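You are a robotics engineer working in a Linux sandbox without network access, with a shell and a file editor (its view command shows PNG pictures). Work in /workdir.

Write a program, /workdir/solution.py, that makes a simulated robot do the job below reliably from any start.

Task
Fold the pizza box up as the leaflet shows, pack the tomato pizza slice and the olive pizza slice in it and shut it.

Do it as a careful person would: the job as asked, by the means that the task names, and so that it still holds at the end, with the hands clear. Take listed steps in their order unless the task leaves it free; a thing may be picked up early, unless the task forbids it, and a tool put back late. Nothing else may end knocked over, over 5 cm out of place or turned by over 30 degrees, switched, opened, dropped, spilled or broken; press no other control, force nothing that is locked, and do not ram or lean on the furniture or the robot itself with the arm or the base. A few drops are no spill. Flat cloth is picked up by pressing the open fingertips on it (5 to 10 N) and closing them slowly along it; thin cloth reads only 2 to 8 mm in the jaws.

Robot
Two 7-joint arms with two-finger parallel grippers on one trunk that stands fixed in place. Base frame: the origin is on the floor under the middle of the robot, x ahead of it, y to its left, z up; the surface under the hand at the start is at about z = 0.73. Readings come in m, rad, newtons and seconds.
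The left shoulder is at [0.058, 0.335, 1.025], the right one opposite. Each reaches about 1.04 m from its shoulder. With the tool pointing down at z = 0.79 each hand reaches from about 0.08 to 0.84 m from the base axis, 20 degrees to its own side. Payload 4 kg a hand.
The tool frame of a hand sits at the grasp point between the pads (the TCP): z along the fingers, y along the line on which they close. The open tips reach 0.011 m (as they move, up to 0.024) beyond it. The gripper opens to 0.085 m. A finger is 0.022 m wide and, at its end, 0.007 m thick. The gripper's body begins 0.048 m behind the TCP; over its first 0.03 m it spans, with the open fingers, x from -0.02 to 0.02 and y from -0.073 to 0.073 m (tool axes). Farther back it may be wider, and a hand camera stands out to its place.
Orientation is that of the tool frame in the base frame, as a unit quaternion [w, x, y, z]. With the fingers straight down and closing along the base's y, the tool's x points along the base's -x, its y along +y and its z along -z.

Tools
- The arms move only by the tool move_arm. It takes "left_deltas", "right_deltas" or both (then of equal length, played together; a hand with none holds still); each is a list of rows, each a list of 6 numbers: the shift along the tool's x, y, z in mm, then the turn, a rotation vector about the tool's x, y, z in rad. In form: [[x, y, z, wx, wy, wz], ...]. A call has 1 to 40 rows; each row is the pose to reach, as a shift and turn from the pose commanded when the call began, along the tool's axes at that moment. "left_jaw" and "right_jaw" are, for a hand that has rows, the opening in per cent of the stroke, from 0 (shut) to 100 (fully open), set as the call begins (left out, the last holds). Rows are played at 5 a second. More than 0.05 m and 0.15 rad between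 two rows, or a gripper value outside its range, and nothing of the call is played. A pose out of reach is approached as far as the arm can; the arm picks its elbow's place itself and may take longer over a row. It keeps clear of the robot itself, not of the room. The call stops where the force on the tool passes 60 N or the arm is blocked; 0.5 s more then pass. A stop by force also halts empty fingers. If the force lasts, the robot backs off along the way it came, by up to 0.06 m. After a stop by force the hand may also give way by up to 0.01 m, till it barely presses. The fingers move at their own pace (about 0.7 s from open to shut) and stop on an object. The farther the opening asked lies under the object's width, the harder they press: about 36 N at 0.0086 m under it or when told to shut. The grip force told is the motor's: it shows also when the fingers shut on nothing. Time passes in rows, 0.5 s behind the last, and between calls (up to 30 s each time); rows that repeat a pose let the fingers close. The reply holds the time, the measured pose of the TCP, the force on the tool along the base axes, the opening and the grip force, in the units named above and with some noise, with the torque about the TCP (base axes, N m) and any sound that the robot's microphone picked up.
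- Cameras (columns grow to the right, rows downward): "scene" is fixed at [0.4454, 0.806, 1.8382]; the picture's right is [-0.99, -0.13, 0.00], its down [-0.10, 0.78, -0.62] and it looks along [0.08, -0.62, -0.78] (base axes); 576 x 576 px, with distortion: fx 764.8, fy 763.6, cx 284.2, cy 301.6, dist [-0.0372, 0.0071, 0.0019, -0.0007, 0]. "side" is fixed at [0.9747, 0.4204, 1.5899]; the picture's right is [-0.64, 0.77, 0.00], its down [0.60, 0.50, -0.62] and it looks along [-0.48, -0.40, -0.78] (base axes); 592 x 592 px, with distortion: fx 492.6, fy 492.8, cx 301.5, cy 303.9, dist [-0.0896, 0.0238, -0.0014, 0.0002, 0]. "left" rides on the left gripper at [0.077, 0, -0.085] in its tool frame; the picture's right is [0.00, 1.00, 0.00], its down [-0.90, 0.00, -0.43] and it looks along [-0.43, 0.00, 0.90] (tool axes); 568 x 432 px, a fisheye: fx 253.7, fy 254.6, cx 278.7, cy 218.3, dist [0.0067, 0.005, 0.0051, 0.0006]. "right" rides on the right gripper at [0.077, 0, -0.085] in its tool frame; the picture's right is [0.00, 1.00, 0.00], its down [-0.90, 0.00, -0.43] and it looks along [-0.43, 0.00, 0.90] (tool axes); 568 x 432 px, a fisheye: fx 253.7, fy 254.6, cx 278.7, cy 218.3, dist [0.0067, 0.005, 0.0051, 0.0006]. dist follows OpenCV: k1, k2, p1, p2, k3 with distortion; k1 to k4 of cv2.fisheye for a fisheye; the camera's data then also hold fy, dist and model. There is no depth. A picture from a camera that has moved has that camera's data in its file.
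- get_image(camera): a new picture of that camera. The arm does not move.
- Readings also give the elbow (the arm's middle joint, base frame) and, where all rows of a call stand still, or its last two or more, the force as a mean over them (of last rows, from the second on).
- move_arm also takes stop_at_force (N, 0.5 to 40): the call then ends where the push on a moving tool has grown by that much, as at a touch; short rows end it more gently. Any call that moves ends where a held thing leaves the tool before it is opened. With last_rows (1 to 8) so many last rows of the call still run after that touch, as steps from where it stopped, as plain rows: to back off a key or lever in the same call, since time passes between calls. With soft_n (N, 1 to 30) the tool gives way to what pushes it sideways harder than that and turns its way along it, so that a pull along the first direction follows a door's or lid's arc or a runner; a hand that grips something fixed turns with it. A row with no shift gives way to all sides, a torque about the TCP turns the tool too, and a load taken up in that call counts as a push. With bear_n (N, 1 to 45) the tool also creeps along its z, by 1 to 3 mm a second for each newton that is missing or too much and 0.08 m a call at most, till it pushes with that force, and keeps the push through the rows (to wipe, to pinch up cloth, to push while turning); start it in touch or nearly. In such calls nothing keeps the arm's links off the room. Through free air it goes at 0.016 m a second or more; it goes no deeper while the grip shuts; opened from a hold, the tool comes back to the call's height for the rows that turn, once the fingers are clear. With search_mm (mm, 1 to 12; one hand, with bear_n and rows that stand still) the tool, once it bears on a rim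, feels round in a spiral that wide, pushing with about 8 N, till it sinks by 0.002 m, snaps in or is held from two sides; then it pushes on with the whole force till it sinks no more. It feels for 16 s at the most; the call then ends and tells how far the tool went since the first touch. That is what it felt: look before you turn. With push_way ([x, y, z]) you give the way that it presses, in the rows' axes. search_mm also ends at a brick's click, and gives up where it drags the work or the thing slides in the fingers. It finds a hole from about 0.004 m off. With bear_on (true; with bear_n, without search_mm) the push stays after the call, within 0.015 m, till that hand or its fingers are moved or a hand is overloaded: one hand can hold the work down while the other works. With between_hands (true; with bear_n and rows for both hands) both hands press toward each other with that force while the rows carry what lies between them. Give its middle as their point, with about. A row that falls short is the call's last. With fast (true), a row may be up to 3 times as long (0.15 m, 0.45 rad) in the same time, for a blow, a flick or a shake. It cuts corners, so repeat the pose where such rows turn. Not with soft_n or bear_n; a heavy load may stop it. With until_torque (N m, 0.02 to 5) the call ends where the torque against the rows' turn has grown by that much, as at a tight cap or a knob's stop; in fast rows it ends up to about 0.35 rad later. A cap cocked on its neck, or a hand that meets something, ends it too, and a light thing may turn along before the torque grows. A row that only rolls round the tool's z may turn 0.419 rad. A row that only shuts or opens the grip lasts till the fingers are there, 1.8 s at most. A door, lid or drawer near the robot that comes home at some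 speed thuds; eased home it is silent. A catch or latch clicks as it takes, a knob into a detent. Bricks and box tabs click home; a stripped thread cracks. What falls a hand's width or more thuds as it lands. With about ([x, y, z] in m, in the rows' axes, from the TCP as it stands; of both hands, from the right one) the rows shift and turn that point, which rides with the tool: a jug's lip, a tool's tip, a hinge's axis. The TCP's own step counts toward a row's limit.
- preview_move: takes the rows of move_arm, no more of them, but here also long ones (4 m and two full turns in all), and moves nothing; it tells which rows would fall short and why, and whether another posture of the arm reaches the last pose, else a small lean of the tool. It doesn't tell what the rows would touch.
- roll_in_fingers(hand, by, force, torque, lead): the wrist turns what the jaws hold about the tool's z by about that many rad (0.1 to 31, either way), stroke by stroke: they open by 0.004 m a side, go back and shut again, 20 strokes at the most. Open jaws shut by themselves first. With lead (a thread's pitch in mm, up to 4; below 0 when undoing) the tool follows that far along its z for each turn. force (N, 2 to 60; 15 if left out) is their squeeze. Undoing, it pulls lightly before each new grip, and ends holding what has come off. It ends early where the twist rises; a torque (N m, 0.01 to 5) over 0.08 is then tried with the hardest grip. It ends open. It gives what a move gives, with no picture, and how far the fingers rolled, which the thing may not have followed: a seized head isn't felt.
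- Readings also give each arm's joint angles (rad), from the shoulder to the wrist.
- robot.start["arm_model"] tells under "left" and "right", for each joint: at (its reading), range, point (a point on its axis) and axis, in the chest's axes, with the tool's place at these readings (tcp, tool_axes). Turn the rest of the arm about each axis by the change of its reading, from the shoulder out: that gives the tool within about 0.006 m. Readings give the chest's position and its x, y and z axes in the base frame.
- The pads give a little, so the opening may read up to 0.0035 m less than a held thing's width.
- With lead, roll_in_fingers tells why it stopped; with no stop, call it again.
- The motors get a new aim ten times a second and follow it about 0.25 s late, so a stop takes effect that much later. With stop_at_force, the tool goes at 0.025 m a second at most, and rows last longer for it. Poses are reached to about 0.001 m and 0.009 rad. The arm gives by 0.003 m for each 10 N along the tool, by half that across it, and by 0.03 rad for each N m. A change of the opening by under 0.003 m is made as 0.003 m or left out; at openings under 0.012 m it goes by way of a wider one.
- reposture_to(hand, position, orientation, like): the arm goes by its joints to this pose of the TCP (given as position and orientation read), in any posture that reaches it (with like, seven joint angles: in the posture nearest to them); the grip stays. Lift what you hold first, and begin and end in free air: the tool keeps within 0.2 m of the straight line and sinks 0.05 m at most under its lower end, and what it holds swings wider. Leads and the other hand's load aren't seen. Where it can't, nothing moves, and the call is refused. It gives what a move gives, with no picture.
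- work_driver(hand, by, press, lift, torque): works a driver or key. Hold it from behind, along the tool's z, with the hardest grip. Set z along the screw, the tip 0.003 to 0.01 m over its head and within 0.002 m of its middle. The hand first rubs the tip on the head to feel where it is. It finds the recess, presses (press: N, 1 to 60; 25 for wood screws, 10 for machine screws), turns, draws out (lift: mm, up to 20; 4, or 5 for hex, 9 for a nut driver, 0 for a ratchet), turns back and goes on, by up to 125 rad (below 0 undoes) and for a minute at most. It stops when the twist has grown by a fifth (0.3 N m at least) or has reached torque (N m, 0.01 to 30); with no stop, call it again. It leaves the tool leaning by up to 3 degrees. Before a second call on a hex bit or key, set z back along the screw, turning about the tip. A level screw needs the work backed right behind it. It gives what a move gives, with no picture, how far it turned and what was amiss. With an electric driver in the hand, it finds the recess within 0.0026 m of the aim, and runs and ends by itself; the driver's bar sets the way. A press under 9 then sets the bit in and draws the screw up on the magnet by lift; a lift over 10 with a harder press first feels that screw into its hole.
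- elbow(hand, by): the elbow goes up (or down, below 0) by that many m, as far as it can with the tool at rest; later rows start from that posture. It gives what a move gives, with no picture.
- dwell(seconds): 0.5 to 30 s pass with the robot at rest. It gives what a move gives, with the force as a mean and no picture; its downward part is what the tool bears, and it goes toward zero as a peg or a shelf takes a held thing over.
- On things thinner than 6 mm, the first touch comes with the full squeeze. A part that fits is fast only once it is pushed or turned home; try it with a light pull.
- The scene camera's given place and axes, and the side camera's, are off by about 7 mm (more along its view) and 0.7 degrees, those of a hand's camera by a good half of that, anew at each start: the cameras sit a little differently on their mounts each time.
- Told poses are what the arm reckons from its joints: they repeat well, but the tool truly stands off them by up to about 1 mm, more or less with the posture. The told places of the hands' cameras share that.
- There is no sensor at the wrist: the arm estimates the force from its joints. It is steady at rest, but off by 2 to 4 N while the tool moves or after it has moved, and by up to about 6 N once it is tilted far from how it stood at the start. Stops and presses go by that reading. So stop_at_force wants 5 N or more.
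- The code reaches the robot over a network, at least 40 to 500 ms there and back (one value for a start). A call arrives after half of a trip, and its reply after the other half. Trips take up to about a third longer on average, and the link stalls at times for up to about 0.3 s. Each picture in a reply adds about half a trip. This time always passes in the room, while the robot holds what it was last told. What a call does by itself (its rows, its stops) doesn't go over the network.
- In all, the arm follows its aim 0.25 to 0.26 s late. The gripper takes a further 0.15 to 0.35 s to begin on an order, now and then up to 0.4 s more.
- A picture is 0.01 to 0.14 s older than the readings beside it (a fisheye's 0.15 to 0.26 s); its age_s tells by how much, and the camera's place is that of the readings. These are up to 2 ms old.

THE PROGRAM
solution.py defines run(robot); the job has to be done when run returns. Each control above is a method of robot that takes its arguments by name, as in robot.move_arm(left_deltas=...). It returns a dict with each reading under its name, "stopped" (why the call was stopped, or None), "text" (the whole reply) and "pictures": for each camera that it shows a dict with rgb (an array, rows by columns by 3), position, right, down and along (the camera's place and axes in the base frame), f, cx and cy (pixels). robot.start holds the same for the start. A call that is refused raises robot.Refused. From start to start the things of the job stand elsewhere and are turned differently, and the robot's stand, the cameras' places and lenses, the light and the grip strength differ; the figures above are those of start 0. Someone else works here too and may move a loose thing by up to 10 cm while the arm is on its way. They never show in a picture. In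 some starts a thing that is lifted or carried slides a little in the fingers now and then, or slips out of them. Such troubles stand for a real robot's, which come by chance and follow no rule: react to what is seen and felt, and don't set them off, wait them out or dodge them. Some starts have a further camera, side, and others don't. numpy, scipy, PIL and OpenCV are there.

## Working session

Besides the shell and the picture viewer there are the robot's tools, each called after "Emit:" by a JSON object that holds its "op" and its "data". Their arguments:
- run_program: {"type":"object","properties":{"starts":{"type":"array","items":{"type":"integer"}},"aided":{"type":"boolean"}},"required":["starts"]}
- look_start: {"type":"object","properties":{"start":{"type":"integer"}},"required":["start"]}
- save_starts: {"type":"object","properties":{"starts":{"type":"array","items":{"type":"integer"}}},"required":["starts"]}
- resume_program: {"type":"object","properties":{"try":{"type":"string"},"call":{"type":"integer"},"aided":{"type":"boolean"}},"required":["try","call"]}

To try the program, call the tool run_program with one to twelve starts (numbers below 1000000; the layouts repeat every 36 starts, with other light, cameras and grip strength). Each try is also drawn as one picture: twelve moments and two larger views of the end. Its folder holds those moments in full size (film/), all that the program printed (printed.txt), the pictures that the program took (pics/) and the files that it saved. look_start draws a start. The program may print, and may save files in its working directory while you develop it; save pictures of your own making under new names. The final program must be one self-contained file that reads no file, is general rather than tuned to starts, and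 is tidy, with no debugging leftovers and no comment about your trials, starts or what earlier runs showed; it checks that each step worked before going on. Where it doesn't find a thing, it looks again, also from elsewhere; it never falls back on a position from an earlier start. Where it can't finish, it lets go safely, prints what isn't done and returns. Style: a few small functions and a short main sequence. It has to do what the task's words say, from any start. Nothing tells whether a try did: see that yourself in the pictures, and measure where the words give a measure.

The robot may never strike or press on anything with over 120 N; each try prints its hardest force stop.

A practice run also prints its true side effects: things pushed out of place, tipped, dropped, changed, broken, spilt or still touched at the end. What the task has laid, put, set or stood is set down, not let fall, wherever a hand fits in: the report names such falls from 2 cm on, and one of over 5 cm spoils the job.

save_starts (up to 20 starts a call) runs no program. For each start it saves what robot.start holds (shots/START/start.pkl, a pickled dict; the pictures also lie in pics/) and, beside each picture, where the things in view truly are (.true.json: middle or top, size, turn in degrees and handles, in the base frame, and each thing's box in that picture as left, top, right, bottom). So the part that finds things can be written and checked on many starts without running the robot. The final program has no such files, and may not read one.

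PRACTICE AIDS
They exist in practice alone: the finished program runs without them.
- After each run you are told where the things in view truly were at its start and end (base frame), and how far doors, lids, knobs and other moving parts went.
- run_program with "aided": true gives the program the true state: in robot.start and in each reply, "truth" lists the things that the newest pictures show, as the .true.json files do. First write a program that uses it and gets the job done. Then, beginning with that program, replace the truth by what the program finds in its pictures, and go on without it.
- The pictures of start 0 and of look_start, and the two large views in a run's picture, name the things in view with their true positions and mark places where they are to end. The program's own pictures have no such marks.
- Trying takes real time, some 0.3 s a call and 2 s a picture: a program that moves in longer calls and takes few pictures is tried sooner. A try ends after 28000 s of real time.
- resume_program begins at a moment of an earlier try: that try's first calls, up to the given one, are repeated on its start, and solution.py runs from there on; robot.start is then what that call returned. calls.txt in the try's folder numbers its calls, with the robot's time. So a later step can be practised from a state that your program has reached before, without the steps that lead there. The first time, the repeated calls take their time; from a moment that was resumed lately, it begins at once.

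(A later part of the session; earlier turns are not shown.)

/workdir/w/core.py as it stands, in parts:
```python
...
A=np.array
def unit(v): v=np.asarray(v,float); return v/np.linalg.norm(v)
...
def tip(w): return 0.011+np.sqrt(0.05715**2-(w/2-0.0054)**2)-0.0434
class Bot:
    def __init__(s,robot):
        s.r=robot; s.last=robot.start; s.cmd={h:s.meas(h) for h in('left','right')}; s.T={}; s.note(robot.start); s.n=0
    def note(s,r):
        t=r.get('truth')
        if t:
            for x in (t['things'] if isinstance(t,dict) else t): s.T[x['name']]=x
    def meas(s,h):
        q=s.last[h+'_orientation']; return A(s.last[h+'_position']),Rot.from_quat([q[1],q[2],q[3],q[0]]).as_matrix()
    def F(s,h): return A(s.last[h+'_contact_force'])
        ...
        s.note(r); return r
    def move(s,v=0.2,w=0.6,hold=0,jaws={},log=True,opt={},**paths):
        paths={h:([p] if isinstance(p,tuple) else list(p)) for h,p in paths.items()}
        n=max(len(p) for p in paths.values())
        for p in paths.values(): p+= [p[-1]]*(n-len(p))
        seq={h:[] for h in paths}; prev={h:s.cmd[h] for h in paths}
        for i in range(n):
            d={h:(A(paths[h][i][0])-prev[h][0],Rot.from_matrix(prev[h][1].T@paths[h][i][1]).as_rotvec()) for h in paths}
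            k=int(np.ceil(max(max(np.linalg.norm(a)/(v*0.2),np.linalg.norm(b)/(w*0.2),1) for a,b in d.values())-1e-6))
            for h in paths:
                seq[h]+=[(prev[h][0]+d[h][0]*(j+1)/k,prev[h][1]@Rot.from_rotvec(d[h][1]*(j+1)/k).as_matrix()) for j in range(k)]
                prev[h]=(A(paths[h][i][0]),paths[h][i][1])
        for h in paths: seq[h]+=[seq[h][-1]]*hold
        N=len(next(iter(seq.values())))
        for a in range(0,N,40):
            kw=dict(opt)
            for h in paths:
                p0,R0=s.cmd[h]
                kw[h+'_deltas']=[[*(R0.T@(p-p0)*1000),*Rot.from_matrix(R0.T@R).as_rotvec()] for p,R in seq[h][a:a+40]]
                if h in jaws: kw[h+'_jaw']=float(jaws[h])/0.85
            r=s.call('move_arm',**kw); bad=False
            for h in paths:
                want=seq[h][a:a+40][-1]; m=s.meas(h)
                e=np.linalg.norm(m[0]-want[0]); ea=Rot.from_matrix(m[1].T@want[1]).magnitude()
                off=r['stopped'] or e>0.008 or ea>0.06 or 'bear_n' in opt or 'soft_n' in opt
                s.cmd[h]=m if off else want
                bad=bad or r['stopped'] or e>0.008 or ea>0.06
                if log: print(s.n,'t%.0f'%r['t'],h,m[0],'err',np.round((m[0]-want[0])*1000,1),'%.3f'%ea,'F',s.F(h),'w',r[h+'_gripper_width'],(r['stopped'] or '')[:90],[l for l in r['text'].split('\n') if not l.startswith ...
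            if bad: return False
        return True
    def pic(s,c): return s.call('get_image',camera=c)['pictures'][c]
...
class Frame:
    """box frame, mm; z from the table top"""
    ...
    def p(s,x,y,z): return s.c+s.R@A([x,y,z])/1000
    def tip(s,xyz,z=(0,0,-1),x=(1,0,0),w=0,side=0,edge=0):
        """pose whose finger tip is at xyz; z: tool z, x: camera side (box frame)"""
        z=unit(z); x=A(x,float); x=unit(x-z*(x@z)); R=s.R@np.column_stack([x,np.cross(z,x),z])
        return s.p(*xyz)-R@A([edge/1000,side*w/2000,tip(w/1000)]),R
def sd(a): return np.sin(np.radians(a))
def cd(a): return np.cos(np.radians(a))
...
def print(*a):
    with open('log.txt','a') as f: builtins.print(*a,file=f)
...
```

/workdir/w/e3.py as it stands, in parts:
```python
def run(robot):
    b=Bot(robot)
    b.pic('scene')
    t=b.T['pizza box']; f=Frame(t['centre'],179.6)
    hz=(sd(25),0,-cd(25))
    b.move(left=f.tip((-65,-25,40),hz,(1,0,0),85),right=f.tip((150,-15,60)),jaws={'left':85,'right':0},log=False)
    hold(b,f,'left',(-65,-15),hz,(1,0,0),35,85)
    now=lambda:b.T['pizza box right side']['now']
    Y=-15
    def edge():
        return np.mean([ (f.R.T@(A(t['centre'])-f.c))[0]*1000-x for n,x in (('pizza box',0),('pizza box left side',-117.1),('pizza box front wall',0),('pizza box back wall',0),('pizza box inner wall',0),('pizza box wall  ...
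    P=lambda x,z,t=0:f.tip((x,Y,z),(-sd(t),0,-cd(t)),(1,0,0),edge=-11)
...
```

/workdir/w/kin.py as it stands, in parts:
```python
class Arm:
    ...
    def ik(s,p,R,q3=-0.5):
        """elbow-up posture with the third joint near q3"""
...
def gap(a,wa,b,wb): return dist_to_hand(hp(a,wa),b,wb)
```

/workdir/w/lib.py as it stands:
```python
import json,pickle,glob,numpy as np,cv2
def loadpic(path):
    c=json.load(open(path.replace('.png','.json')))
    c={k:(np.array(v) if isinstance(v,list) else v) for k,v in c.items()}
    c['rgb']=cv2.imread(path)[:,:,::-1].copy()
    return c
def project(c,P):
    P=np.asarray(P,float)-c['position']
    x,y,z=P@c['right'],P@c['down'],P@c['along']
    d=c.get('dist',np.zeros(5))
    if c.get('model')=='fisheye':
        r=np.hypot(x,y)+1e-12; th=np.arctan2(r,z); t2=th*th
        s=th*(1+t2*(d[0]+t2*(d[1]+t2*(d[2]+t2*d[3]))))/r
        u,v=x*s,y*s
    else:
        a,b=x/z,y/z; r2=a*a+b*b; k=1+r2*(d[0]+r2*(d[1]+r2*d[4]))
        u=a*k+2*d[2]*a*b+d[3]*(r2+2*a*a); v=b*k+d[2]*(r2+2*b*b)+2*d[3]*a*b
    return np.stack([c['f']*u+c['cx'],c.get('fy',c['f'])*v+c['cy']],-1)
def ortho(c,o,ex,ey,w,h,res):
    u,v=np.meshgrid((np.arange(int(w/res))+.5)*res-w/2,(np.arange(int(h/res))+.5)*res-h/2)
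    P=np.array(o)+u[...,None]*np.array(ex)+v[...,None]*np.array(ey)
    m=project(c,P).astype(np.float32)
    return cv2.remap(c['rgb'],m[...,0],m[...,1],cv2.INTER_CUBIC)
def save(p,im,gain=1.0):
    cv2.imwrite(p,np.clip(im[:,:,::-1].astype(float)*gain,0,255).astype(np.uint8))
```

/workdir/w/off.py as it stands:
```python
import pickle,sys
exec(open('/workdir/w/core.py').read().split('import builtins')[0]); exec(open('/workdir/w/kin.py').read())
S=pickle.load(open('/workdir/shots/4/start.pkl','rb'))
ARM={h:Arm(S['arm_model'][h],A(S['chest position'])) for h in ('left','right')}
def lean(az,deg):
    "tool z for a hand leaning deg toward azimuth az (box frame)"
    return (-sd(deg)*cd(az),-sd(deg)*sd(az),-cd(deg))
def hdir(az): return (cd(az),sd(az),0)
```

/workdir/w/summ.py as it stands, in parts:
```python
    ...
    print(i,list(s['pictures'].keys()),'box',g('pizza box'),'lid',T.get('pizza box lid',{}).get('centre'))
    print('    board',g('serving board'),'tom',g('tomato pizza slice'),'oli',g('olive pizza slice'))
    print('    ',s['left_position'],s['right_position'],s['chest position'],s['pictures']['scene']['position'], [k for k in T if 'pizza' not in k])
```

View /workdir/w/a.png

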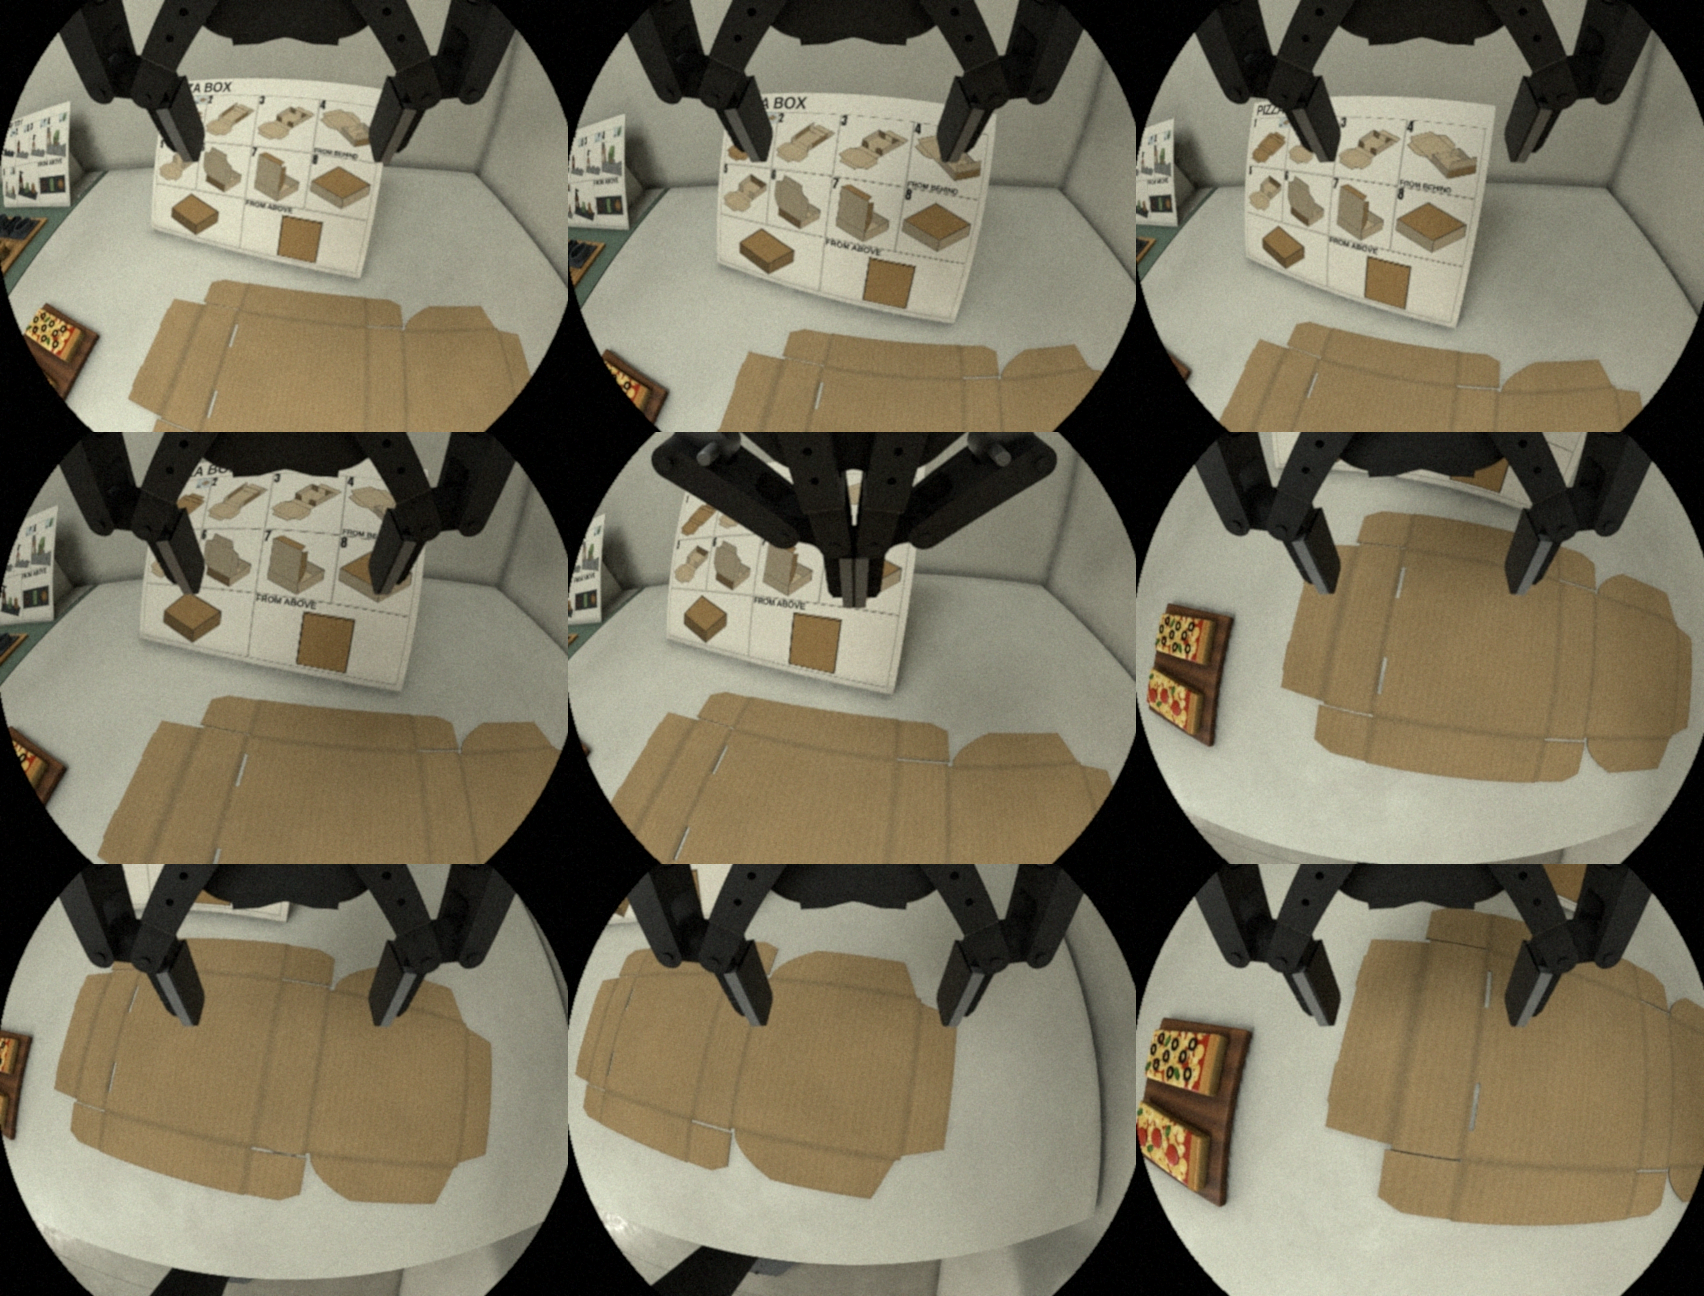

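```bash
cd /workdir; cat > w/lay.py <<'E'
import sys,json,glob; sys.path.insert(0,'w')
from lib import *
OUT=[(0,-202.5),(86,-202.5),(91,-147),(91,-149),(132,-149),(143,-129),(143,129),(132,149),(87.3,150),(131,200),(131,305),(87.3,322),(82,328),(71,372),(0,372)]
OUT=np.array(OUT+[(-x,y) for x,y in OUT[::-1]])/1000
def truth(s):
    T={}
    for f in glob.glob(f'shots/{s}/pics/*.true.json'):
        t=json.load(open(f))
        for x in (t['things'] if isinstance(t,dict) else t): T[x['name']]=x
    return T
def R2(a): a=np.radians(a); return np.array([[np.cos(a),-np.sin(a)],[np.sin(a),np.cos(a)]])
if __name__=='__main__':
  tiles=[]
  for s in range(36):
    T=truth(s); c=loadpic(f'shots/{s}/pics/000_side.png')
    res=0.005; o=np.array([0.55,-0.2,0.73])
    im=np.ascontiguousarray(np.clip(ortho(c,o,[0,-1,0],[-1,0,0],1.4,0.9,res)*1.6,0,255).astype(np.uint8)[:,:,::-1])
    px=lambda P:np.int32(np.c_[(-(P[:,1]-o[1])+0.7)/res,(-(P[:,0]-o[0])+0.45)/res])
    b=T['pizza box']; cv2.polylines(im,[px(OUT@R2(b['yaw']).T+b['centre'][:2])],True,(0,0,255))
    txt=f"{s} box {b['centre'][:2]} {b['yaw']}"
    for n,t in T.items():
        if 'size' in t and 'centre' in t and n!='pizza box':
            q=np.array([[1,1],[1,-1],[-1,-1],[-1,1]])*np.array(t['size'][:2])/2@R2(t['yaw']).T+t['centre'][:2]
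            cv2.polylines(im,[px(q)],True,(255,0,0))
            if n=='pizza box leaflet': k=q[np.argsort(q@R2(t['yaw'])[:,1]*np.sign(R2(t['yaw'])[0,1]))[:2]]; txt+=f" leaf {k[np.argsort(k[:,1])].round(2).tolist()}"
            if n=='serving board': txt+=f" board {t['centre'][:2]} ymin {q[:,1].min():.3f}"
    for x in (0.2,0.4,0.6,0.8): cv2.polylines(im,[px(np.array([[x,0.5],[x,0.46]]))],False,(0,255,0))
    cv2.polylines(im,[px(np.array([[0.1,0],[0.16,0]]))],False,(0,255,0))
    cv2.putText(im,str(s),(3,14),0,0.5,(0,255,255)); tiles.append(im); print(txt)
  cv2.imwrite('w/a.png',np.vstack([np.hstack(tiles[i:i+6]) for i in range(0,36,6)]))
E
python3 w/lay.py; python3 -c "
import pickle
S=pickle.load(open('shots/4/start.pkl','rb')); print(S['arm_model']['left']['range'], S['arm_model']['right']['range'])"
```

```text
0 box [0.588, -0.156] 171.0 board [0.548, 0.232] ymin 0.137
1 box [0.456, -0.075] 167.0 board [0.526, 0.261] ymin 0.153
2 box [0.49, -0.229] -175.0 leaf [[0.65, -0.49], [0.64, -0.07]] board [0.508, 0.179] ymin 0.073
3 box [0.426, 0.0] -153.0
4 box [0.367, -0.083] 180.0 board [0.355, 0.27] ymin 0.161 leaf [[0.71, -0.35], [0.58, 0.05]]
5 box [0.574, -0.226] 163.0 board [0.471, 0.149] ymin 0.050
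6 box [0.46, -0.281] -173.0 board [0.588, 0.081] ymin -0.032
7 box [0.388, -0.208] -180.0 leaf [[0.58, -0.43], [0.55, -0.01]] board [0.362, 0.2] ymin 0.100
8 box [0.452, -0.217] -171.0 board [0.513, 0.187] ymin 0.079
9 box [0.397, -0.149] 167.0 board [0.464, 0.181] ymin 0.078 leaf [[0.58, -0.44], [0.71, -0.04]]
10 box [0.345, -0.012] -175.0 leaf [[0.67, -0.27], [0.66, 0.15]]
11 box [0.522, -0.071] -178.0 board [0.596, 0.238] ymin 0.142
12 box [0.569, -0.233] -162.0 board [0.566, 0.135] ymin 0.019
13 box [0.372, -0.153] -157.0 leaf [[0.61, -0.4], [0.61, 0.02]] board [0.452, 0.265] ymin 0.148
14 box [0.41, -0.141] -160.0 board [0.456, 0.133] ymin 0.038 leaf [[0.64, -0.34], [0.61, 0.08]]
15 box [0.495, -0.1] 147.0 board [0.423, 0.23] ymin 0.133
16 box [0.449, -0.179] 156.0 leaf [[0.59, -0.36], [0.72, 0.04]] board [0.414, 0.256] ymin 0.139
17 box [0.572, -0.018] -153.0 board [0.587, 0.31] ymin 0.217
18 box [0.484, -0.226] 178.0 board [0.583, 0.136] ymin 0.023
19 box [0.417, -0.125] 165.0 leaf [[0.61, -0.35], [0.58, 0.07]] board [0.445, 0.122] ymin 0.006
20 box [0.457, -0.154] 170.0 board [0.466, 0.203] ymin 0.086 leaf [[0.75, -0.43], [0.66, -0.02]]
21 box [0.476, -0.28] 179.0 board [0.589, 0.13] ymin 0.027
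22 box [0.333, -0.035] 179.0 leaf [[0.63, -0.28], [0.54, 0.13]] board [0.349, 0.254] ymin 0.147
23 box [0.405, -0.162] 168.0 board [0.493, 0.203] ymin 0.091
24 box [0.458, -0.316] -165.0 board [0.514, 0.073] ymin -0.033
25 box [0.386, -0.205] -164.0 leaf [[0.64, -0.51], [0.57, -0.1]] board [0.359, 0.147] ymin 0.042
26 box [0.379, -0.247] -174.0 leaf [[0.58, -0.34], [0.73, 0.06]] board [0.394, 0.2] ymin 0.091
27 box [0.493, -0.16] 39.0 board [0.411, 0.273] ymin 0.187
28 box [0.401, -0.299] -173.0 leaf [[0.58, -0.51], [0.68, -0.1]] board [0.437, 0.073] ymin -0.040
29 box [0.467, -0.044] -152.0 board [0.472, 0.301] ymin 0.209
30 box [0.436, -0.1] 164.0 board [0.482, 0.207] ymin 0.094 leaf [[0.69, -0.45], [0.68, -0.03]]
31 box [0.398, -0.076] 176.0 board [0.341, 0.241] ymin 0.139
32 box [0.389, -0.164] -147.0 board [0.436, 0.222] ymin 0.131 leaf [[0.67, -0.33], [0.75, 0.08]]
33 box [0.503, -0.197] 161.0 board [0.489, 0.207] ymin 0.092 leaf [[0.74, -0.32], [0.67, 0.09]]
34 box [0.387, -0.286] 178.0 board [0.403, 0.111] ymin -0.000 leaf [[0.62, -0.38], [0.65, 0.04]]
35 box [0.39, -0.193] 162.0 leaf [[0.59, -0.42], [0.59, 0.0]] board [0.458, 0.195] ymin 0.082
[[-3.05433, 3.05433], [-2.19911, 2.19911], [-3.05433, 3.05433], [0.03491, 2.53073], [-3.05433, 3.05433], [-2.04204, 2.04204], [-3.05433, 3.05433]] [[-3.05433, 3.05433], [-2.19911, 2.19911], [-3.05433, 3.05433], [0.03491, 2.53073], [-3.05433, 3.05433], [-2.04204, 2.04204], [-3.05433, 3.05433]]
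```

View /workdir/w/a.png

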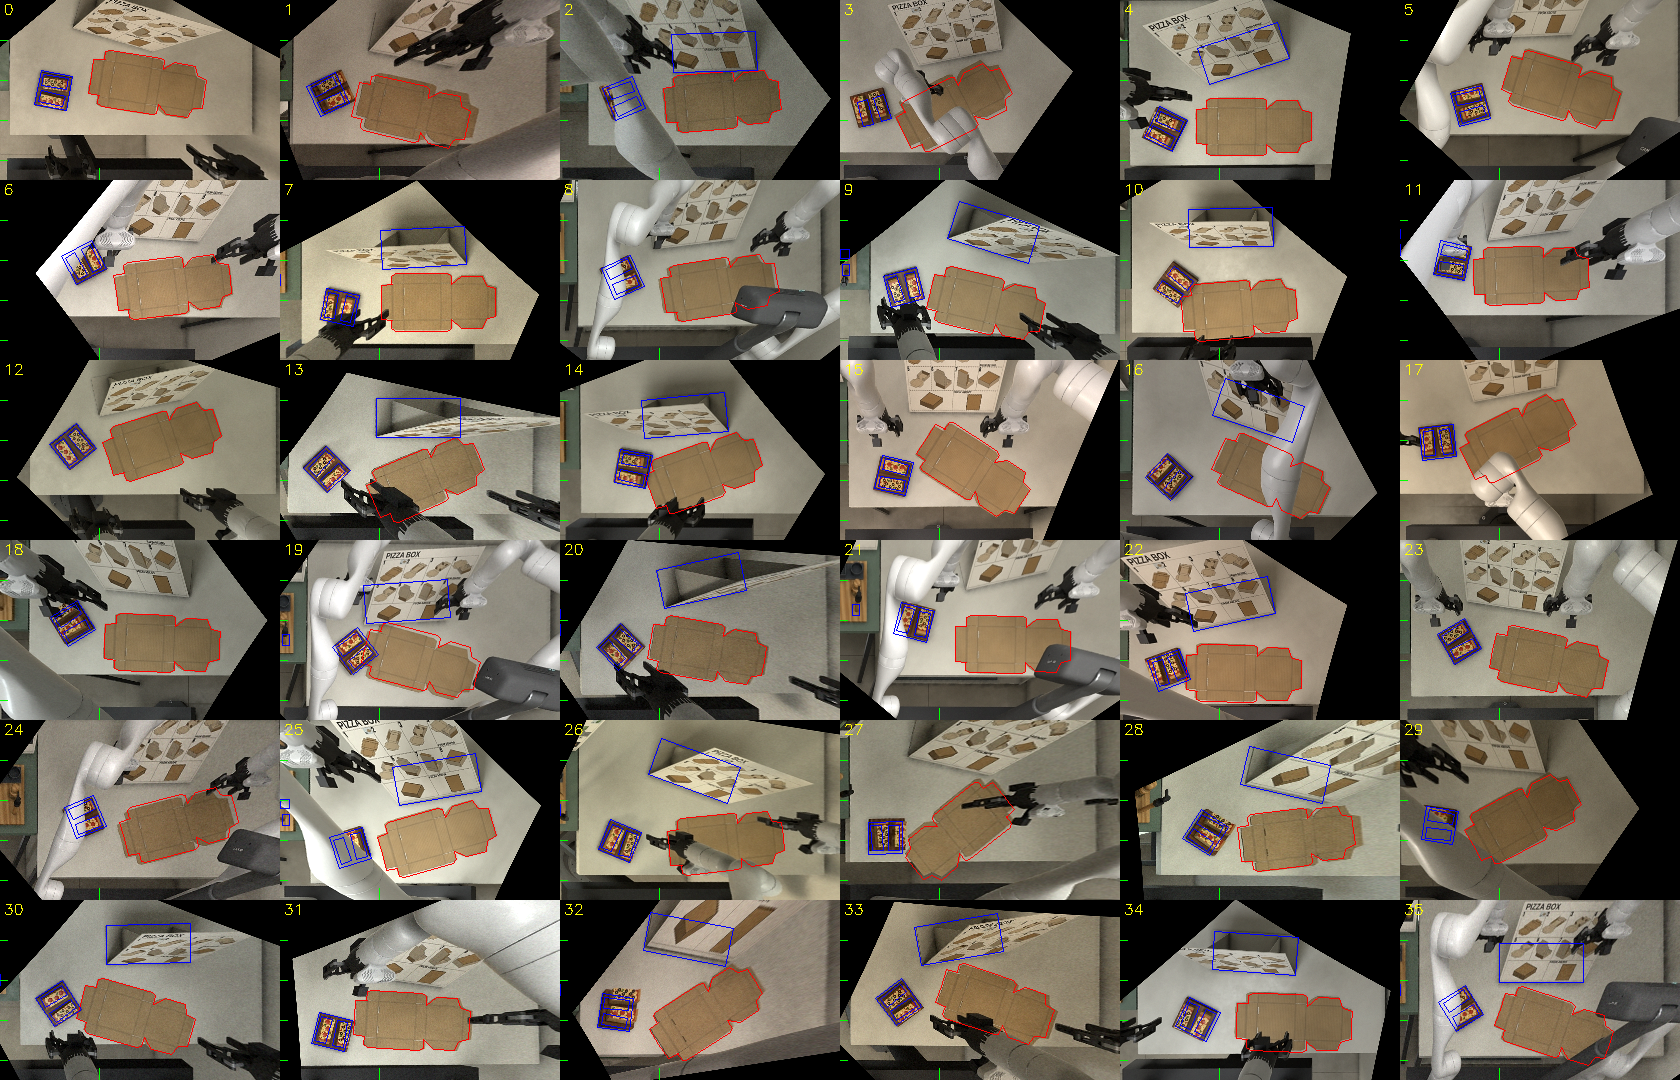

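```bash
cd /workdir; cat >> w/core.py <<'E'
def lean(az,deg):
    "tool z for a hand leaning deg toward azimuth az (box frame)"
    return A((-sd(deg)*cd(az),-sd(deg)*sd(az),-cd(deg)))
def hdir(az): return A((cd(az),sd(az),0))
def corner(f,xyz,z,x,push,w=0):
    "pose whose lowest tip corner on the side `push` is at xyz"
    z=unit(z); x=A(x,float); x=unit(x-z*(x@z)); y=np.cross(z,x); R=np.column_stack([x,y,z])
    ex=11*np.sign(x@A(push,float)) if abs(x@A(push,float))>0.3 else 0
    ey=-(7+w/2)*np.sign(y[2]) if abs(y[2])>0.03 else ((7+w/2)*np.sign(y@A(push,float)) if abs(y@A(push,float))>0.3 else 0)
    return f.p(*xyz)-f.R@R@A([ex/1000,ey/1000,tip(w/1000)]),f.R@R
def look(b,cams=('scene','side')):
    b.T={}; T={}
    for c in cams: b.pic(c)
def frame(b):
    P=[];Q=[]
    for n,q in (('left side',(-91,0)),('right side',(91,0)),('front wall',(0,-94.6)),('back wall',(0,94.7))):
        t=b.T.get('pizza box '+n)
        if t: P.append(t['pivot'][:2]); Q.append(q)
    t=b.T.get('pizza box')
    if t: P.append(t['centre'][:2]); Q.append((0,0))
    P=A(P)@[1,1j]; Q=A(Q)@[1,1j]/1000
    r=((P-P.mean())*np.conj(Q-Q.mean())).sum(); r/=abs(r); c=P.mean()-r*Q.mean()
    print('   FRAME %.4f %.4f %.1f n=%d'%(c.real,c.imag,np.degrees(np.angle(r)),len(P)))
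    return Frame((c.real,c.imag),np.degrees(np.angle(r)))
def ang(b,tag=''):
    print('   ANG',tag,{n[10:]:t['now'] for n,t in b.T.items() if 'now' in t and abs(t['now'])>0.9},*([b.T['pizza box'][k] for k in('centre','yaw','tilt')] if 'pizza box' in b.T else []))
E
cat > w/e4.py <<'E'
def squeeze(b,f,hinge,L,Y,V=20,dep=7,top=160,r=42):
    def both(x,z): return dict(left=corner(f,(x,Y,z),lean(-90,V),(1,0,0),(-1,0,0)),right=corner(f,(-x,Y,z),lean(90,V),(1,0,0),(1,0,0)))
    def go(pts,**kw):
        P=[both(*p) for p in pts]
        return b.move(left=[p['left'] for p in P],right=[p['right'] for p in P],**kw)
    e=hinge+L
    go([(e+10,50),(e+10,10)],jaws={'left':0,'right':0})
    go([(e+9,-1.5),(e-dep,-1.5)],v=0.02); ang(b,'pressed')
    go([(hinge+L*cd(a)-dep,L*sd(a)*0.95) for a in range(4,41,4)],v=0.02); ang(b,'40')
    z=L*0.61
    go([(hinge+1,z)],v=0.04); ang(b,'90')
    arc=lambda a:(hinge+r*cd(a)+sd(a),0.75+r*sd(a)-cd(a))
    go([arc(a) for a in list(range(110,top,15))+[top]],v=0.04,hold=2); ang(b,'top'); b.pic('side')
    go([arc(a) for a in range(top-15,90,-15)]+[(hinge+10,r+3),(hinge+15,75)],v=0.05); ang(b,'rest')
def run(robot):
    b=Bot(robot); look(b); f=frame(b)
    squeeze(b,f,91,52,-20)
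    look(b); frame(b); ang(b)
E
cat > w/chk.py <<'E'
exec(open('/workdir/w/off.py').read()); exec('def lean'+open('/workdir/w/core.py').read().split('def lean')[1].split('def look')[0])
for c in ((0.367,-0.083),(0.35,-0.3),(0.5,-0.3)):
  f=Frame(c,180)
  for Y in (-20,230):
   for V in (15,20,25,30):
    out=[]
    for x,z in ((153,0),(50,15)):
        l=corner(f,(x,Y,z),lean(-90,V),(1,0,0),(-1,0,0)); r=corner(f,(-x,Y,z),lean(90,V),(1,0,0),(1,0,0))
        out+=['gap %.0f'%min(gap(l,0,r,0),gap(r,0,l,0))]+['%s %.3f %.2f'%(h,*ARM[h].ik(*p)[1:]) for h,p in (('left',l),('right',r))]
    print(c,Y,V,out)
E
python3 w/chk.py
```

```text
(0.367, -0.083) -20 15 ['gap 170', 'left 0.000 0.33', 'right 0.000 0.52', 'gap 0', 'left 0.000 0.52', 'right 0.000 0.57']
(0.367, -0.083) -20 20 ['gap 172', 'left 0.000 0.11', 'right 0.000 0.34', 'gap 0', 'left 0.000 0.45', 'right 0.000 0.39']
(0.367, -0.083) -20 25 ['gap 176', 'left 0.000 0.18', 'right 0.000 0.12', 'gap 0', 'left 0.000 0.38', 'right 0.000 0.01']
(0.367, -0.083) -20 30 ['gap 181', 'left 0.000 0.11', 'right 0.000 -0.04', 'gap 12', 'left 0.000 0.32', 'right 0.000 0.28']
(0.367, -0.083) 230 15 ['gap 170', 'left 0.000 1.16', 'right 0.000 -0.03', 'gap 0', 'left 0.000 1.12', 'right 0.000 -0.08']
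(0.367, -0.083) 230 20 ['gap 172', 'left 0.000 1.09', 'right 0.000 0.02', 'gap 0', 'left 0.000 1.16', 'right 0.000 0.13']
(0.367, -0.083) 230 25 ['gap 176', 'left 0.000 0.99', 'right 0.000 0.17', 'gap 0', 'left 0.000 1.14', 'right 0.000 0.33']
(0.367, -0.083) 230 30 ['gap 181', 'left 0.000 0.88', 'right 0.000 0.31', 'gap 12', 'left 0.000 1.04', 'right 0.000 0.48']
(0.35, -0.3) -20 15 ['gap 170', 'left 0.000 1.06', 'right 0.000 0.04', 'gap 0', 'left 0.000 1.19', 'right 0.000 0.00']
(0.35, -0.3) -20 20 ['gap 172', 'left 0.000 0.95', 'right 0.000 -0.03', 'gap 0', 'left 0.000 1.09', 'right 0.000 0.10']
(0.35, -0.3) -20 25 ['gap 176', 'left 0.000 0.84', 'right 0.000 0.15', 'gap 0', 'left 0.000 0.99', 'right 0.000 0.33']
(0.35, -0.3) -20 30 ['gap 181', 'left 0.000 0.69', 'right 0.000 0.30', 'gap 12', 'left 0.000 0.89', 'right 0.000 0.41']
(0.35, -0.3) 230 15 ['gap 170', 'left 0.057 0.37', 'right 0.000 0.26', 'gap 0', 'left 0.382 0.02', 'right 0.000 0.36']
(0.35, -0.3) 230 20 ['gap 172', 'left 0.248 0.02', 'right 0.000 0.36', 'gap 0', 'left 0.069 0.52', 'right 0.000 0.47']
(0.35, -0.3) 230 25 ['gap 176', 'left 0.025 0.02', 'right 0.000 0.44', 'gap 0', 'left 0.178 0.02', 'right 0.000 0.55']
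(0.35, -0.3) 230 30 ['gap 181', 'left 0.000 0.48', 'right 0.000 0.51', 'gap 12', 'left 0.019 0.02', 'right 0.000 0.62']
(0.5, -0.3) -20 15 ['gap 170', 'left 0.000 1.13', 'right 0.000 0.02', 'gap 0', 'left 0.000 0.91', 'right 0.000 0.03']
(0.5, -0.3) -20 20 ['gap 172', 'left 0.000 1.16', 'right 0.000 -0.08', 'gap 0', 'left 0.000 1.02', 'right 0.000 -0.05']
(0.5, -0.3) -20 25 ['gap 176', 'left 0.000 1.07', 'right 0.000 0.03', 'gap 0', 'left 0.000 0.95', 'right 0.000 0.10']
(0.5, -0.3) -20 30 ['gap 181', 'left 0.000 0.98', 'right 0.000 0.12', 'gap 12', 'left 0.000 0.84', 'right 0.000 0.23']
(0.5, -0.3) 230 15 ['gap 170', 'left 0.438 0.02', 'right 0.000 0.21', 'gap 0', 'left 0.493 0.02', 'right 0.000 0.24']
(0.5, -0.3) 230 20 ['gap 172', 'left 0.343 0.02', 'right 0.000 0.28', 'gap 0', 'left 0.084 0.02', 'right 0.000 0.32']
(0.5, -0.3) 230 25 ['gap 176', 'left 0.322 0.02', 'right 0.000 0.34', 'gap 0', 'left 0.456 0.02', 'right 0.000 0.40']
(0.5, -0.3) 230 30 ['gap 181', 'left 0.171 0.02', 'right 0.000 0.39', 'gap 12', 'left 0.229 0.02', 'right 0.000 0.46']
```

```bash
cd /workdir; cat >> w/core.py <<'E'
UP=A([0,0,1.]); VERT=A([0,0,-1.])
def press(b,f,h,xy,z,x,n=35,w=0,up=70):
    b.move(**{h:[corner(f,(*xy,up),z,x,(0,0,0),w),corner(f,(*xy,5),z,x,(0,0,0),w)]},jaws={h:w},log=False,v=0.12)
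    b.move(**{h:b.cmd[h]},hold=4,opt=dict(bear_n=n,bear_on=True,push_way=list(b.cmd[h][1].T@VERT)))
def lift(b,h,dz=0.08,**kw):
    p,R=b.cmd[h]; b.move(**{h:(p+UP*dz,R)},log=False,**kw)
def edge_fold(b,f,h,hinge,u,L,x,top=160,r=42,dep=8,z=VERT):
    hinge=A([*hinge,0.]); u=A([*u,0.])
    P=lambda s,zz:corner(f,hinge+u*s+UP*zz,z,x,-u)
    go=lambda pts,**kw:b.move(**{h:[P(*p) for p in pts]},**kw)
    go([(L+6,75),(L+6,8)],jaws={h:0},log=False,v=0.12)
    go([(L+5,-1.5),(L-dep,-1.5)],v=0.02); ang(b,'pressed')
    go([(L*cd(a)-dep,L*sd(a)*0.95) for a in range(4,41,4)],v=0.02); ang(b,'40')
    go([(1,L*0.61)],v=0.04); ang(b,'90')
    if top<=90: return
    arc=lambda a:(r*cd(a)+sd(a),0.75+r*sd(a)-cd(a))
    go([arc(a) for a in list(range(110,top,15))+[top]],v=0.04,hold=2); ang(b,'top')
    go([arc(a) for a in range(top-15,90,-15)]+[(12,r+3),(18,75)],v=0.05,log=False); ang(b,'rest')
E
cat > w/e4.py <<'E'
def run(robot):
    b=Bot(robot); look(b); f=frame(b)
    X=(-1,0,0)
    b.move(right=[f.tip((0,150,250),x=hdir(a)) for a in (-45,-90,-135,-180)],left=[f.tip((0,-200,220),x=hdir(a)) for a in (45,90,135,180)],jaws={'left':0,'right':0})
    for s in (1,-1):
        press(b,f,'left',(-25*s,-25),lean(-90,45),X)
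        edge_fold(b,f,'right',(91*s,0),(s,0),52,X)
        lift(b,'left',0.03); look(b); f=frame(b); ang(b)
        b.move(left=corner(f,(0,-45,60),lean(-90,45),X,(0,0,0)),right=f.tip((0,60,120),x=X),log=False)
    look(b); frame(b); ang(b)
E
cat w/core.py w/e4.py > solution.py; python3 -c "
exec(open('solution.py').read())"
```

```text
(no output)
```

Emit:
{"op": "run_program", "data": {"starts": [4], "aided": true}}

```text
start 4: the program ran to its end; ended at 59 s after 29 calls; force stops 0; side effects: none; picture: runs/013_start4/film.png
truly, at the start (base frame, m): pizza box middle [0.367, -0.083, 0.731], turned 180.0 degrees; tomato pizza slice middle [0.317, 0.289, 0.75], turned 62.0 degrees; pizza box inside top [0.367, -0.084, 0.732], turned 180.0 degrees; olive pizza slice middle [0.394, 0.251, 0.75], turned 67.0 degrees; serving board middle [0.355, 0.27, 0.736], turned -26.0 degrees; bottle pump middle [0.501, 0.57, 0.796], turned 0.0 degrees; pizza box left side middle [0.484, -0.084, 0.731], turned to 0.0 degrees (shut 90.0, open 0.0); pizza box left front ear middle [0.485, 0.038, 0.731], turned to -0.0 degrees (shut 90.0, open 0.0); pizza box left back ear middle [0.483, -0.204, 0.731], turned to 0.0 degrees (shut 90.0, open 0.0); pizza box front wall middle [0.368, 0.038, 0.731], turned to -0.0 degrees (shut 90.0, open 0.0); pizza box back wall middle [0.366, -0.204, 0.731], turned to -0.0 degrees (shut 90.0, open 0.0); pizza box leaflet middle [0.732, -0.117, 0.863], turned -72.0 degrees; pizza box wall top middle [0.368, 0.066, 0.731], turned to -0.0 degrees (shut 90.0, open 0.0); pizza box inner wall middle [0.369, 0.094, 0.731], turned to -0.0 degrees (shut 90.0, open 0.0); pizza box right side middle [0.25, -0.082, 0.731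], turned to 0.0 degrees (shut 90.0, open 0.0); palm brush middle [0.58, 0.575, 0.774], turned 90.0 degrees
truly, at the end (base frame, m): pizza box middle [0.366, -0.085, 0.731], turned 180.0 degrees; tomato pizza slice middle [0.317, 0.289, 0.75], turned 62.0 degrees; pizza box inside top [0.366, -0.086, 0.732], turned 180.0 degrees; olive pizza slice middle [0.394, 0.251, 0.75], turned 67.0 degrees; pizza box front wall middle [0.367, 0.036, 0.731], turned to 0.0 degrees (shut 90.0, open 0.0); pizza box wall top middle [0.368, 0.064, 0.731], turned to -0.0 degrees (shut 90.0, open 0.0); pizza box inner wall middle [0.368, 0.092, 0.731], turned to -0.0 degrees (shut 90.0, open 0.0); pizza box left side middle [0.483, -0.086, 0.734], turned to 6.6 degrees (shut 90.0, open 0.0); pizza box right side middle [0.249, -0.084, 0.734], turned to 5.9 degrees (shut 90.0, open 0.0); pizza box left front ear middle [0.484, 0.036, 0.734], turned to 0.0 degrees (shut 90.0, open 0.0); pizza box back wall middle [0.365, -0.206, 0.731], turned to 0.0 degrees (shut 90.0, open 0.0); pizza box right front ear middle [0.251, 0.037, 0.734], turned to 0.0 degrees (shut 90.0, open 0.0); pizza box left back ear middle [0.482, -0.206, 0.734], turned to 0.1 degrees (shut 90.0, open 0.0); pizza box right back ear middle [0.249, -0.204, 0.734], turned to 0.0 degrees (shut 90.0, open 0.0); pizza box lid middle [0.365, -0.323, 0.731], turned to -0.0 degrees (shut 90.0, open 0.0); pizza box left lid wing middle [0.473, -0.327, 0.731], turned to 0.0 degrees (shut 90.0, open 0.0)
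truly, parts that move: pizza box left side turns from 90 (shut) to 0 (open) degrees: 0 at the start, 0 to 6.6 on the way, 6.6 at the end; pizza box left front ear turns from 90 (shut) to 0 (open) degrees: -0 at the start, -0 to -0 on the way, 0 at the end; pizza box left back ear turns from 90 (shut) to 0 (open) degrees: 0 at the start, 0 to 0.1 on the way, 0.1 at the end; pizza box front wall turns from 90 (shut) to 0 (open) degrees: -0 at the start, -0 to -0 on the way, 0 at the end; pizza box back wall turns from 90 (shut) to 0 (open) degrees: -0 at the start, -0 to 0.1 on the way, 0 at the end; pizza box wall top turns from 90 (shut) to 0 (open) degrees: -0 at the start, -0 to -0 on the way, -0 at the end; pizza box inner wall turns from 90 (shut) to 0 (open) degrees: -0 at the start, -0 to -0 on the way, -0 at the end; pizza box right side turns from 90 (shut) to 0 (open) degrees: 0 at the start, 0 to 5.9 on the way, 5.9 at the end
```

```bash
cd /workdir; d=$(ls -d runs/* | tail -1); cat $d/log.txt
```

```text
   FRAME 0.3672 -0.0830 179.5 n=5
3 t7 right [ 0.366  -0.2331  1.0042] err [ 0.  -0.1 -0.3] 0.003 F [-1.5 -1.1  0.6] w 0.0  
3 t7 left [0.3685 0.1167 0.9741] err [-0.3 -0.3 -0.4] 0.005 F [0.5 0.8 0.9] w 0.0  
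5 t13 left [ 0.3922 -0.0461  0.7516] err [-0.3 -0.3 -5.7] 0.015 F [-3.   7.6 35.9] w 0.0  
7 t19 right [ 0.2154 -0.0829  0.754 ] err [-5.8 -1.1  1. ] 0.015 F [-13.    0.6   5.9] w 0.0  
   ANG pressed {} [0.369, -0.084, 0.731] 180.0 0
8 t22 right [ 0.2331 -0.082   0.7863] err [-0.3 -0.1  0.1] 0.003 F [-0.3 -0.9 -0.4] w 0.0  
   ANG 40 {'right side': 5.8} [0.37, -0.084, 0.731] 180.0 0
9 t23 right [ 0.2643 -0.0829  0.7861] err [ 0.1 -0.7 -0.1] 0.002 F [-0.9  0.9  2.2] w 0.0  
   ANG 90 {'right side': 5.8} [0.37, -0.084, 0.731] 180.0 0
10 t26 right [ 0.3042 -0.0828  0.7706] err [-0.1 -0.3  0.1] 0.002 F [-1.7  1.   2.3] w 0.0  
   ANG top {'right side': 5.8} [0.37, -0.084, 0.731] 180.0 0
   ANG rest {'right side': 5.8} [0.37, -0.084, 0.731] 180.0 0
   FRAME 0.3690 -0.0838 180.0 n=5
   ANG  {'right side': 5.8} [0.369, -0.084, 0.731] -180.0 0
17 t38 left [ 0.3439 -0.0462  0.7516] err [-0.1  0.2 -5.7] 0.014 F [-2.6  6.1 34.4] w 0.0  
19 t43 right [ 0.5228 -0.0845  0.7559] err [ 7.8 -0.7  2.9] 0.021 F [11.2  0.   0.3] w 0.0  
   ANG pressed {'right side': 5.8, 'left side': 1.9} [0.369, -0.084, 0.731] 180.0 0
20 t46 right [ 0.4953 -0.0826  0.7839] err [-7.5  1.2 -2.3] 0.018 F [ 0.  -0.1 -2.4] w 0.0  
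   ANG 40 {'right side': 5.8, 'left side': 6.6} [0.366, -0.085, 0.731] 180.0 0
21 t48 right [ 0.464  -0.0832  0.7847] err [-8.   0.6 -1.5] 0.016 F [-1.1 -0.4 -0.2] w 0.0  
   ANG 90 {'right side': 5.8, 'left side': 6.6} [0.366, -0.085, 0.731] 180.0 0
22 t51 right [ 0.4325 -0.0834  0.7705] err [ 0.6  0.4 -0. ] 0.011 F [ 0.3 -0.1  1.2] w 0.0  
   ANG top {'right side': 5.9, 'left side': 6.6} [0.366, -0.085, 0.731] 180.0 0
   ANG rest {'right side': 5.9, 'left side': 6.6} [0.366, -0.085, 0.731] 180.0 0
   FRAME 0.3662 -0.0850 179.5 n=5
   ANG  {'left side': 6.6, 'right side': 5.9} [0.366, -0.085, 0.731] 180.0 0
   FRAME 0.3662 -0.0850 179.5 n=5
   ANG  {'left side': 6.6, 'right side': 5.9} [0.366, -0.085, 0.731] 180.0 0
```

```bash
cd /workdir; python3 - <<'E'
s=open('w/core.py').read()
s=s.replace("""                off=r['stopped'] or e>0.008 or ea>0.06 or 'bear_n' in opt or 'soft_n' in opt
                s.cmd[h]=m if off else want
                bad=bad or r['stopped'] or e>0.008 or ea>0.06
""","""                free=np.linalg.norm(s.F(h))<4.5 and (e>0.003 or ea>0.03) and not contact
                off=r['stopped'] or e>0.025 or ea>0.1 or 'bear_n' in opt or 'soft_n' in opt or free
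                if free and 'bear_n' not in opt: print('   resync',h,np.round((m[0]-want[0])*1000,1),'%.3f'%ea)
                s.cmd[h]=m if off else want
                bad=bad or r['stopped'] or e>0.025 or ea>0.1
                if bad and not log: print('   BAD',h,np.round((m[0]-want[0])*1000,1),ea,r['text'][:400])
""").replace("log=True,opt={},**paths","log=True,opt={},contact=False,strict=True,**paths").replace("if bad: return False","""if bad:
                if strict and 'stop_at_force' not in opt: raise Halt()
                return False""").replace("class Bot:","class Halt(Exception): pass\nclass Bot:")
a=s.index("    go([(L+6,75)"); b_=s.index("    go([(1,L*0.61)]")
s=s[:a]+"""    go([(L+6,75),(L+6,8)],jaws={h:0},log=False,v=0.12)
    for end in (24,40):
        go([(L+5,-1.5),(L-dep,-3)] if end==24 else [(L+5,L*0.4),(L+5,0.5),(L-dep,0.5)],v=0.02,contact=True); ang(b,'pressed')
        go([(L*cd(a)-dep,L*sd(a)*0.95) for a in range(4,end+1,4)],v=0.02,contact=True); ang(b,end)
"""+s[b_:]
s=s.replace("go([(1,L*0.61)],v=0.04)","go([(1,L*0.61)],v=0.04,contact=True)").replace("v=0.04,hold=2)","v=0.04,hold=2,contact=True)")
s+="""
def run(robot):
    b=Bot(robot)
    try: main(b)
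    except Halt: print('HALT')
    look(b); ang(b,'end')
"""
open('w/core.py','w').write(s)
E
cat > w/e4.py <<'E'
def ear(b,f,h,sx,sy,x,d=18):
    P=lambda X,Y,z=14:f.tip((sx*X,sy*Y,z),x=x)
    b.move(**{h:[P(120,132,80),P(120,132)]},log=False,v=0.12)
    b.move(**{h:[P(75,134),P(48,120),P(42,90)]},v=0.05,contact=True); ang(b,'mid')
    b.move(**{h:[P(48,66),P(90-d-11,59)]},v=0.04,hold=2,contact=True); ang(b,'ear')
    b.move(**{h:[P(40,60),P(12,62),P(12,62,80)]},v=0.06,log=False); ang(b,'rest')
def main(b):
    look(b); f=frame(b)
    X=(-1,0,0)
    b.move(right=[f.tip((0,150,250),x=hdir(a)) for a in (-45,-90,-135,-180)],left=[f.tip((0,-200,220),x=hdir(a)) for a in (45,90,135,180)],jaws={'left':0,'right':0})
    for s in (1,-1):
        press(b,f,'left',(-25*s,-25),lean(-90,45),X)
        edge_fold(b,f,'right',(91*s,0),(s,0),52,X)
        lift(b,'left',0.03); look(b); f=frame(b); ang(b)
        b.move(left=corner(f,(0,-45,60),lean(-90,45),X,(0,0,0)),right=f.tip((0,60,120),x=X),log=False)
    look(b); frame(b); ang(b)
E
cat w/core.py w/e4.py > solution.py; python3 -c "
exec(open('solution.py').read())"
```

```text
(no output)
```

Emit:
{"op": "run_program", "data": {"starts": [4], "aided": true}}

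```text
start 4: the program ran to its end; ended at 72 s after 35 calls; force stops 0; side effects: none; picture: runs/014_start4/film.png
truly, at the start (base frame, m): pizza box middle [0.367, -0.083, 0.731], turned 180.0 degrees; tomato pizza slice middle [0.317, 0.289, 0.75], turned 62.0 degrees; pizza box inside top [0.367, -0.084, 0.732], turned 180.0 degrees; olive pizza slice middle [0.394, 0.251, 0.75], turned 67.0 degrees; serving board middle [0.355, 0.27, 0.736], turned -26.0 degrees; bottle pump middle [0.501, 0.57, 0.796], turned 0.0 degrees; pizza box left side middle [0.484, -0.084, 0.731], turned to 0.0 degrees (shut 90.0, open 0.0); pizza box left front ear middle [0.485, 0.038, 0.731], turned to -0.0 degrees (shut 90.0, open 0.0); pizza box left back ear middle [0.483, -0.204, 0.731], turned to 0.0 degrees (shut 90.0, open 0.0); pizza box front wall middle [0.368, 0.038, 0.731], turned to -0.0 degrees (shut 90.0, open 0.0); pizza box back wall middle [0.366, -0.204, 0.731], turned to -0.0 degrees (shut 90.0, open 0.0); pizza box leaflet middle [0.732, -0.117, 0.863], turned -72.0 degrees; pizza box wall top middle [0.368, 0.066, 0.731], turned to -0.0 degrees (shut 90.0, open 0.0); pizza box inner wall middle [0.369, 0.094, 0.731], turned to -0.0 degrees (shut 90.0, open 0.0); pizza box right side middle [0.25, -0.082, 0.731], turned to 0.0 degrees (shut 90.0, open 0.0); palm brush middle [0.58, 0.575, 0.774], turned 90.0 degrees
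truly, at the end (base frame, m): pizza box middle [0.369, -0.084, 0.731], turned 180.0 degrees; tomato pizza slice middle [0.317, 0.289, 0.75], turned 62.0 degrees; pizza box inside top [0.369, -0.086, 0.732], turned 180.0 degrees; olive pizza slice middle [0.394, 0.251, 0.75], turned 67.0 degrees; pizza box front wall middle [0.37, 0.036, 0.731], turned to 0.0 degrees (shut 90.0, open 0.0); pizza box wall top middle [0.37, 0.065, 0.731], turned to -0.0 degrees (shut 90.0, open 0.0); pizza box left side middle [0.466, -0.085, 0.757], turned to 78.8 degrees (shut 90.0, open 0.0); pizza box left front ear middle [0.472, 0.036, 0.755], turned to -13.2 degrees (shut 90.0, open 0.0); pizza box inner wall middle [0.37, 0.093, 0.731], turned to -0.0 degrees (shut 90.0, open 0.0); pizza box right side middle [0.252, -0.084, 0.731], turned to 0.9 degrees (shut 90.0, open 0.0); pizza box back wall middle [0.369, -0.205, 0.731], turned to 0.1 degrees (shut 90.0, open 0.0); pizza box right front ear middle [0.253, 0.037, 0.731], turned to 0.0 degrees (shut 90.0, open 0.0); pizza box left back ear middle [0.471, -0.204, 0.755], turned to -13.2 degrees (shut 90.0, open 0.0); pizza box right back ear middle [0.252, -0.204, 0.731], turned to 0.1 degrees (shut 90.0, open 0.0); pizza box lid middle [0.369, -0.322, 0.731], turned to -0.1 degrees (shut 90.0, open 0.0); pizza box right lid wing middle [0.261, -0.326, 0.731], turned to 0.0 degrees (shut 90.0, open 0.0)
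truly, parts that move: pizza box left side turns from 90 (shut) to 0 (open) degrees: 0 at the start, 0 to 151.1 on the way, 78.8 at the end; pizza box left front ear turns from 90 (shut) to 0 (open) degrees: -0 at the start, -28 to -0 on the way, -13.2 at the end; pizza box left back ear turns from 90 (shut) to 0 (open) degrees: 0 at the start, -27.9 to 0.1 on the way, -13.2 at the end; pizza box front wall turns from 90 (shut) to 0 (open) degrees: -0 at the start, -0 to -0 on the way, 0 at the end; pizza box back wall turns from 90 (shut) to 0 (open) degrees: -0 at the start, -0 to 0.1 on the way, 0.1 at the end; pizza box wall top turns from 90 (shut) to 0 (open) degrees: -0 at the start, -0 to -0 on the way, -0 at the end; pizza box inner wall turns from 90 (shut) to 0 (open) degrees: -0 at the start, -0 to -0 on the way, -0 at the end; pizza box right side turns from 90 (shut) to 0 (open) degrees: 0 at the start, 0 to 0.9 on the way, 0.9 at the end
```

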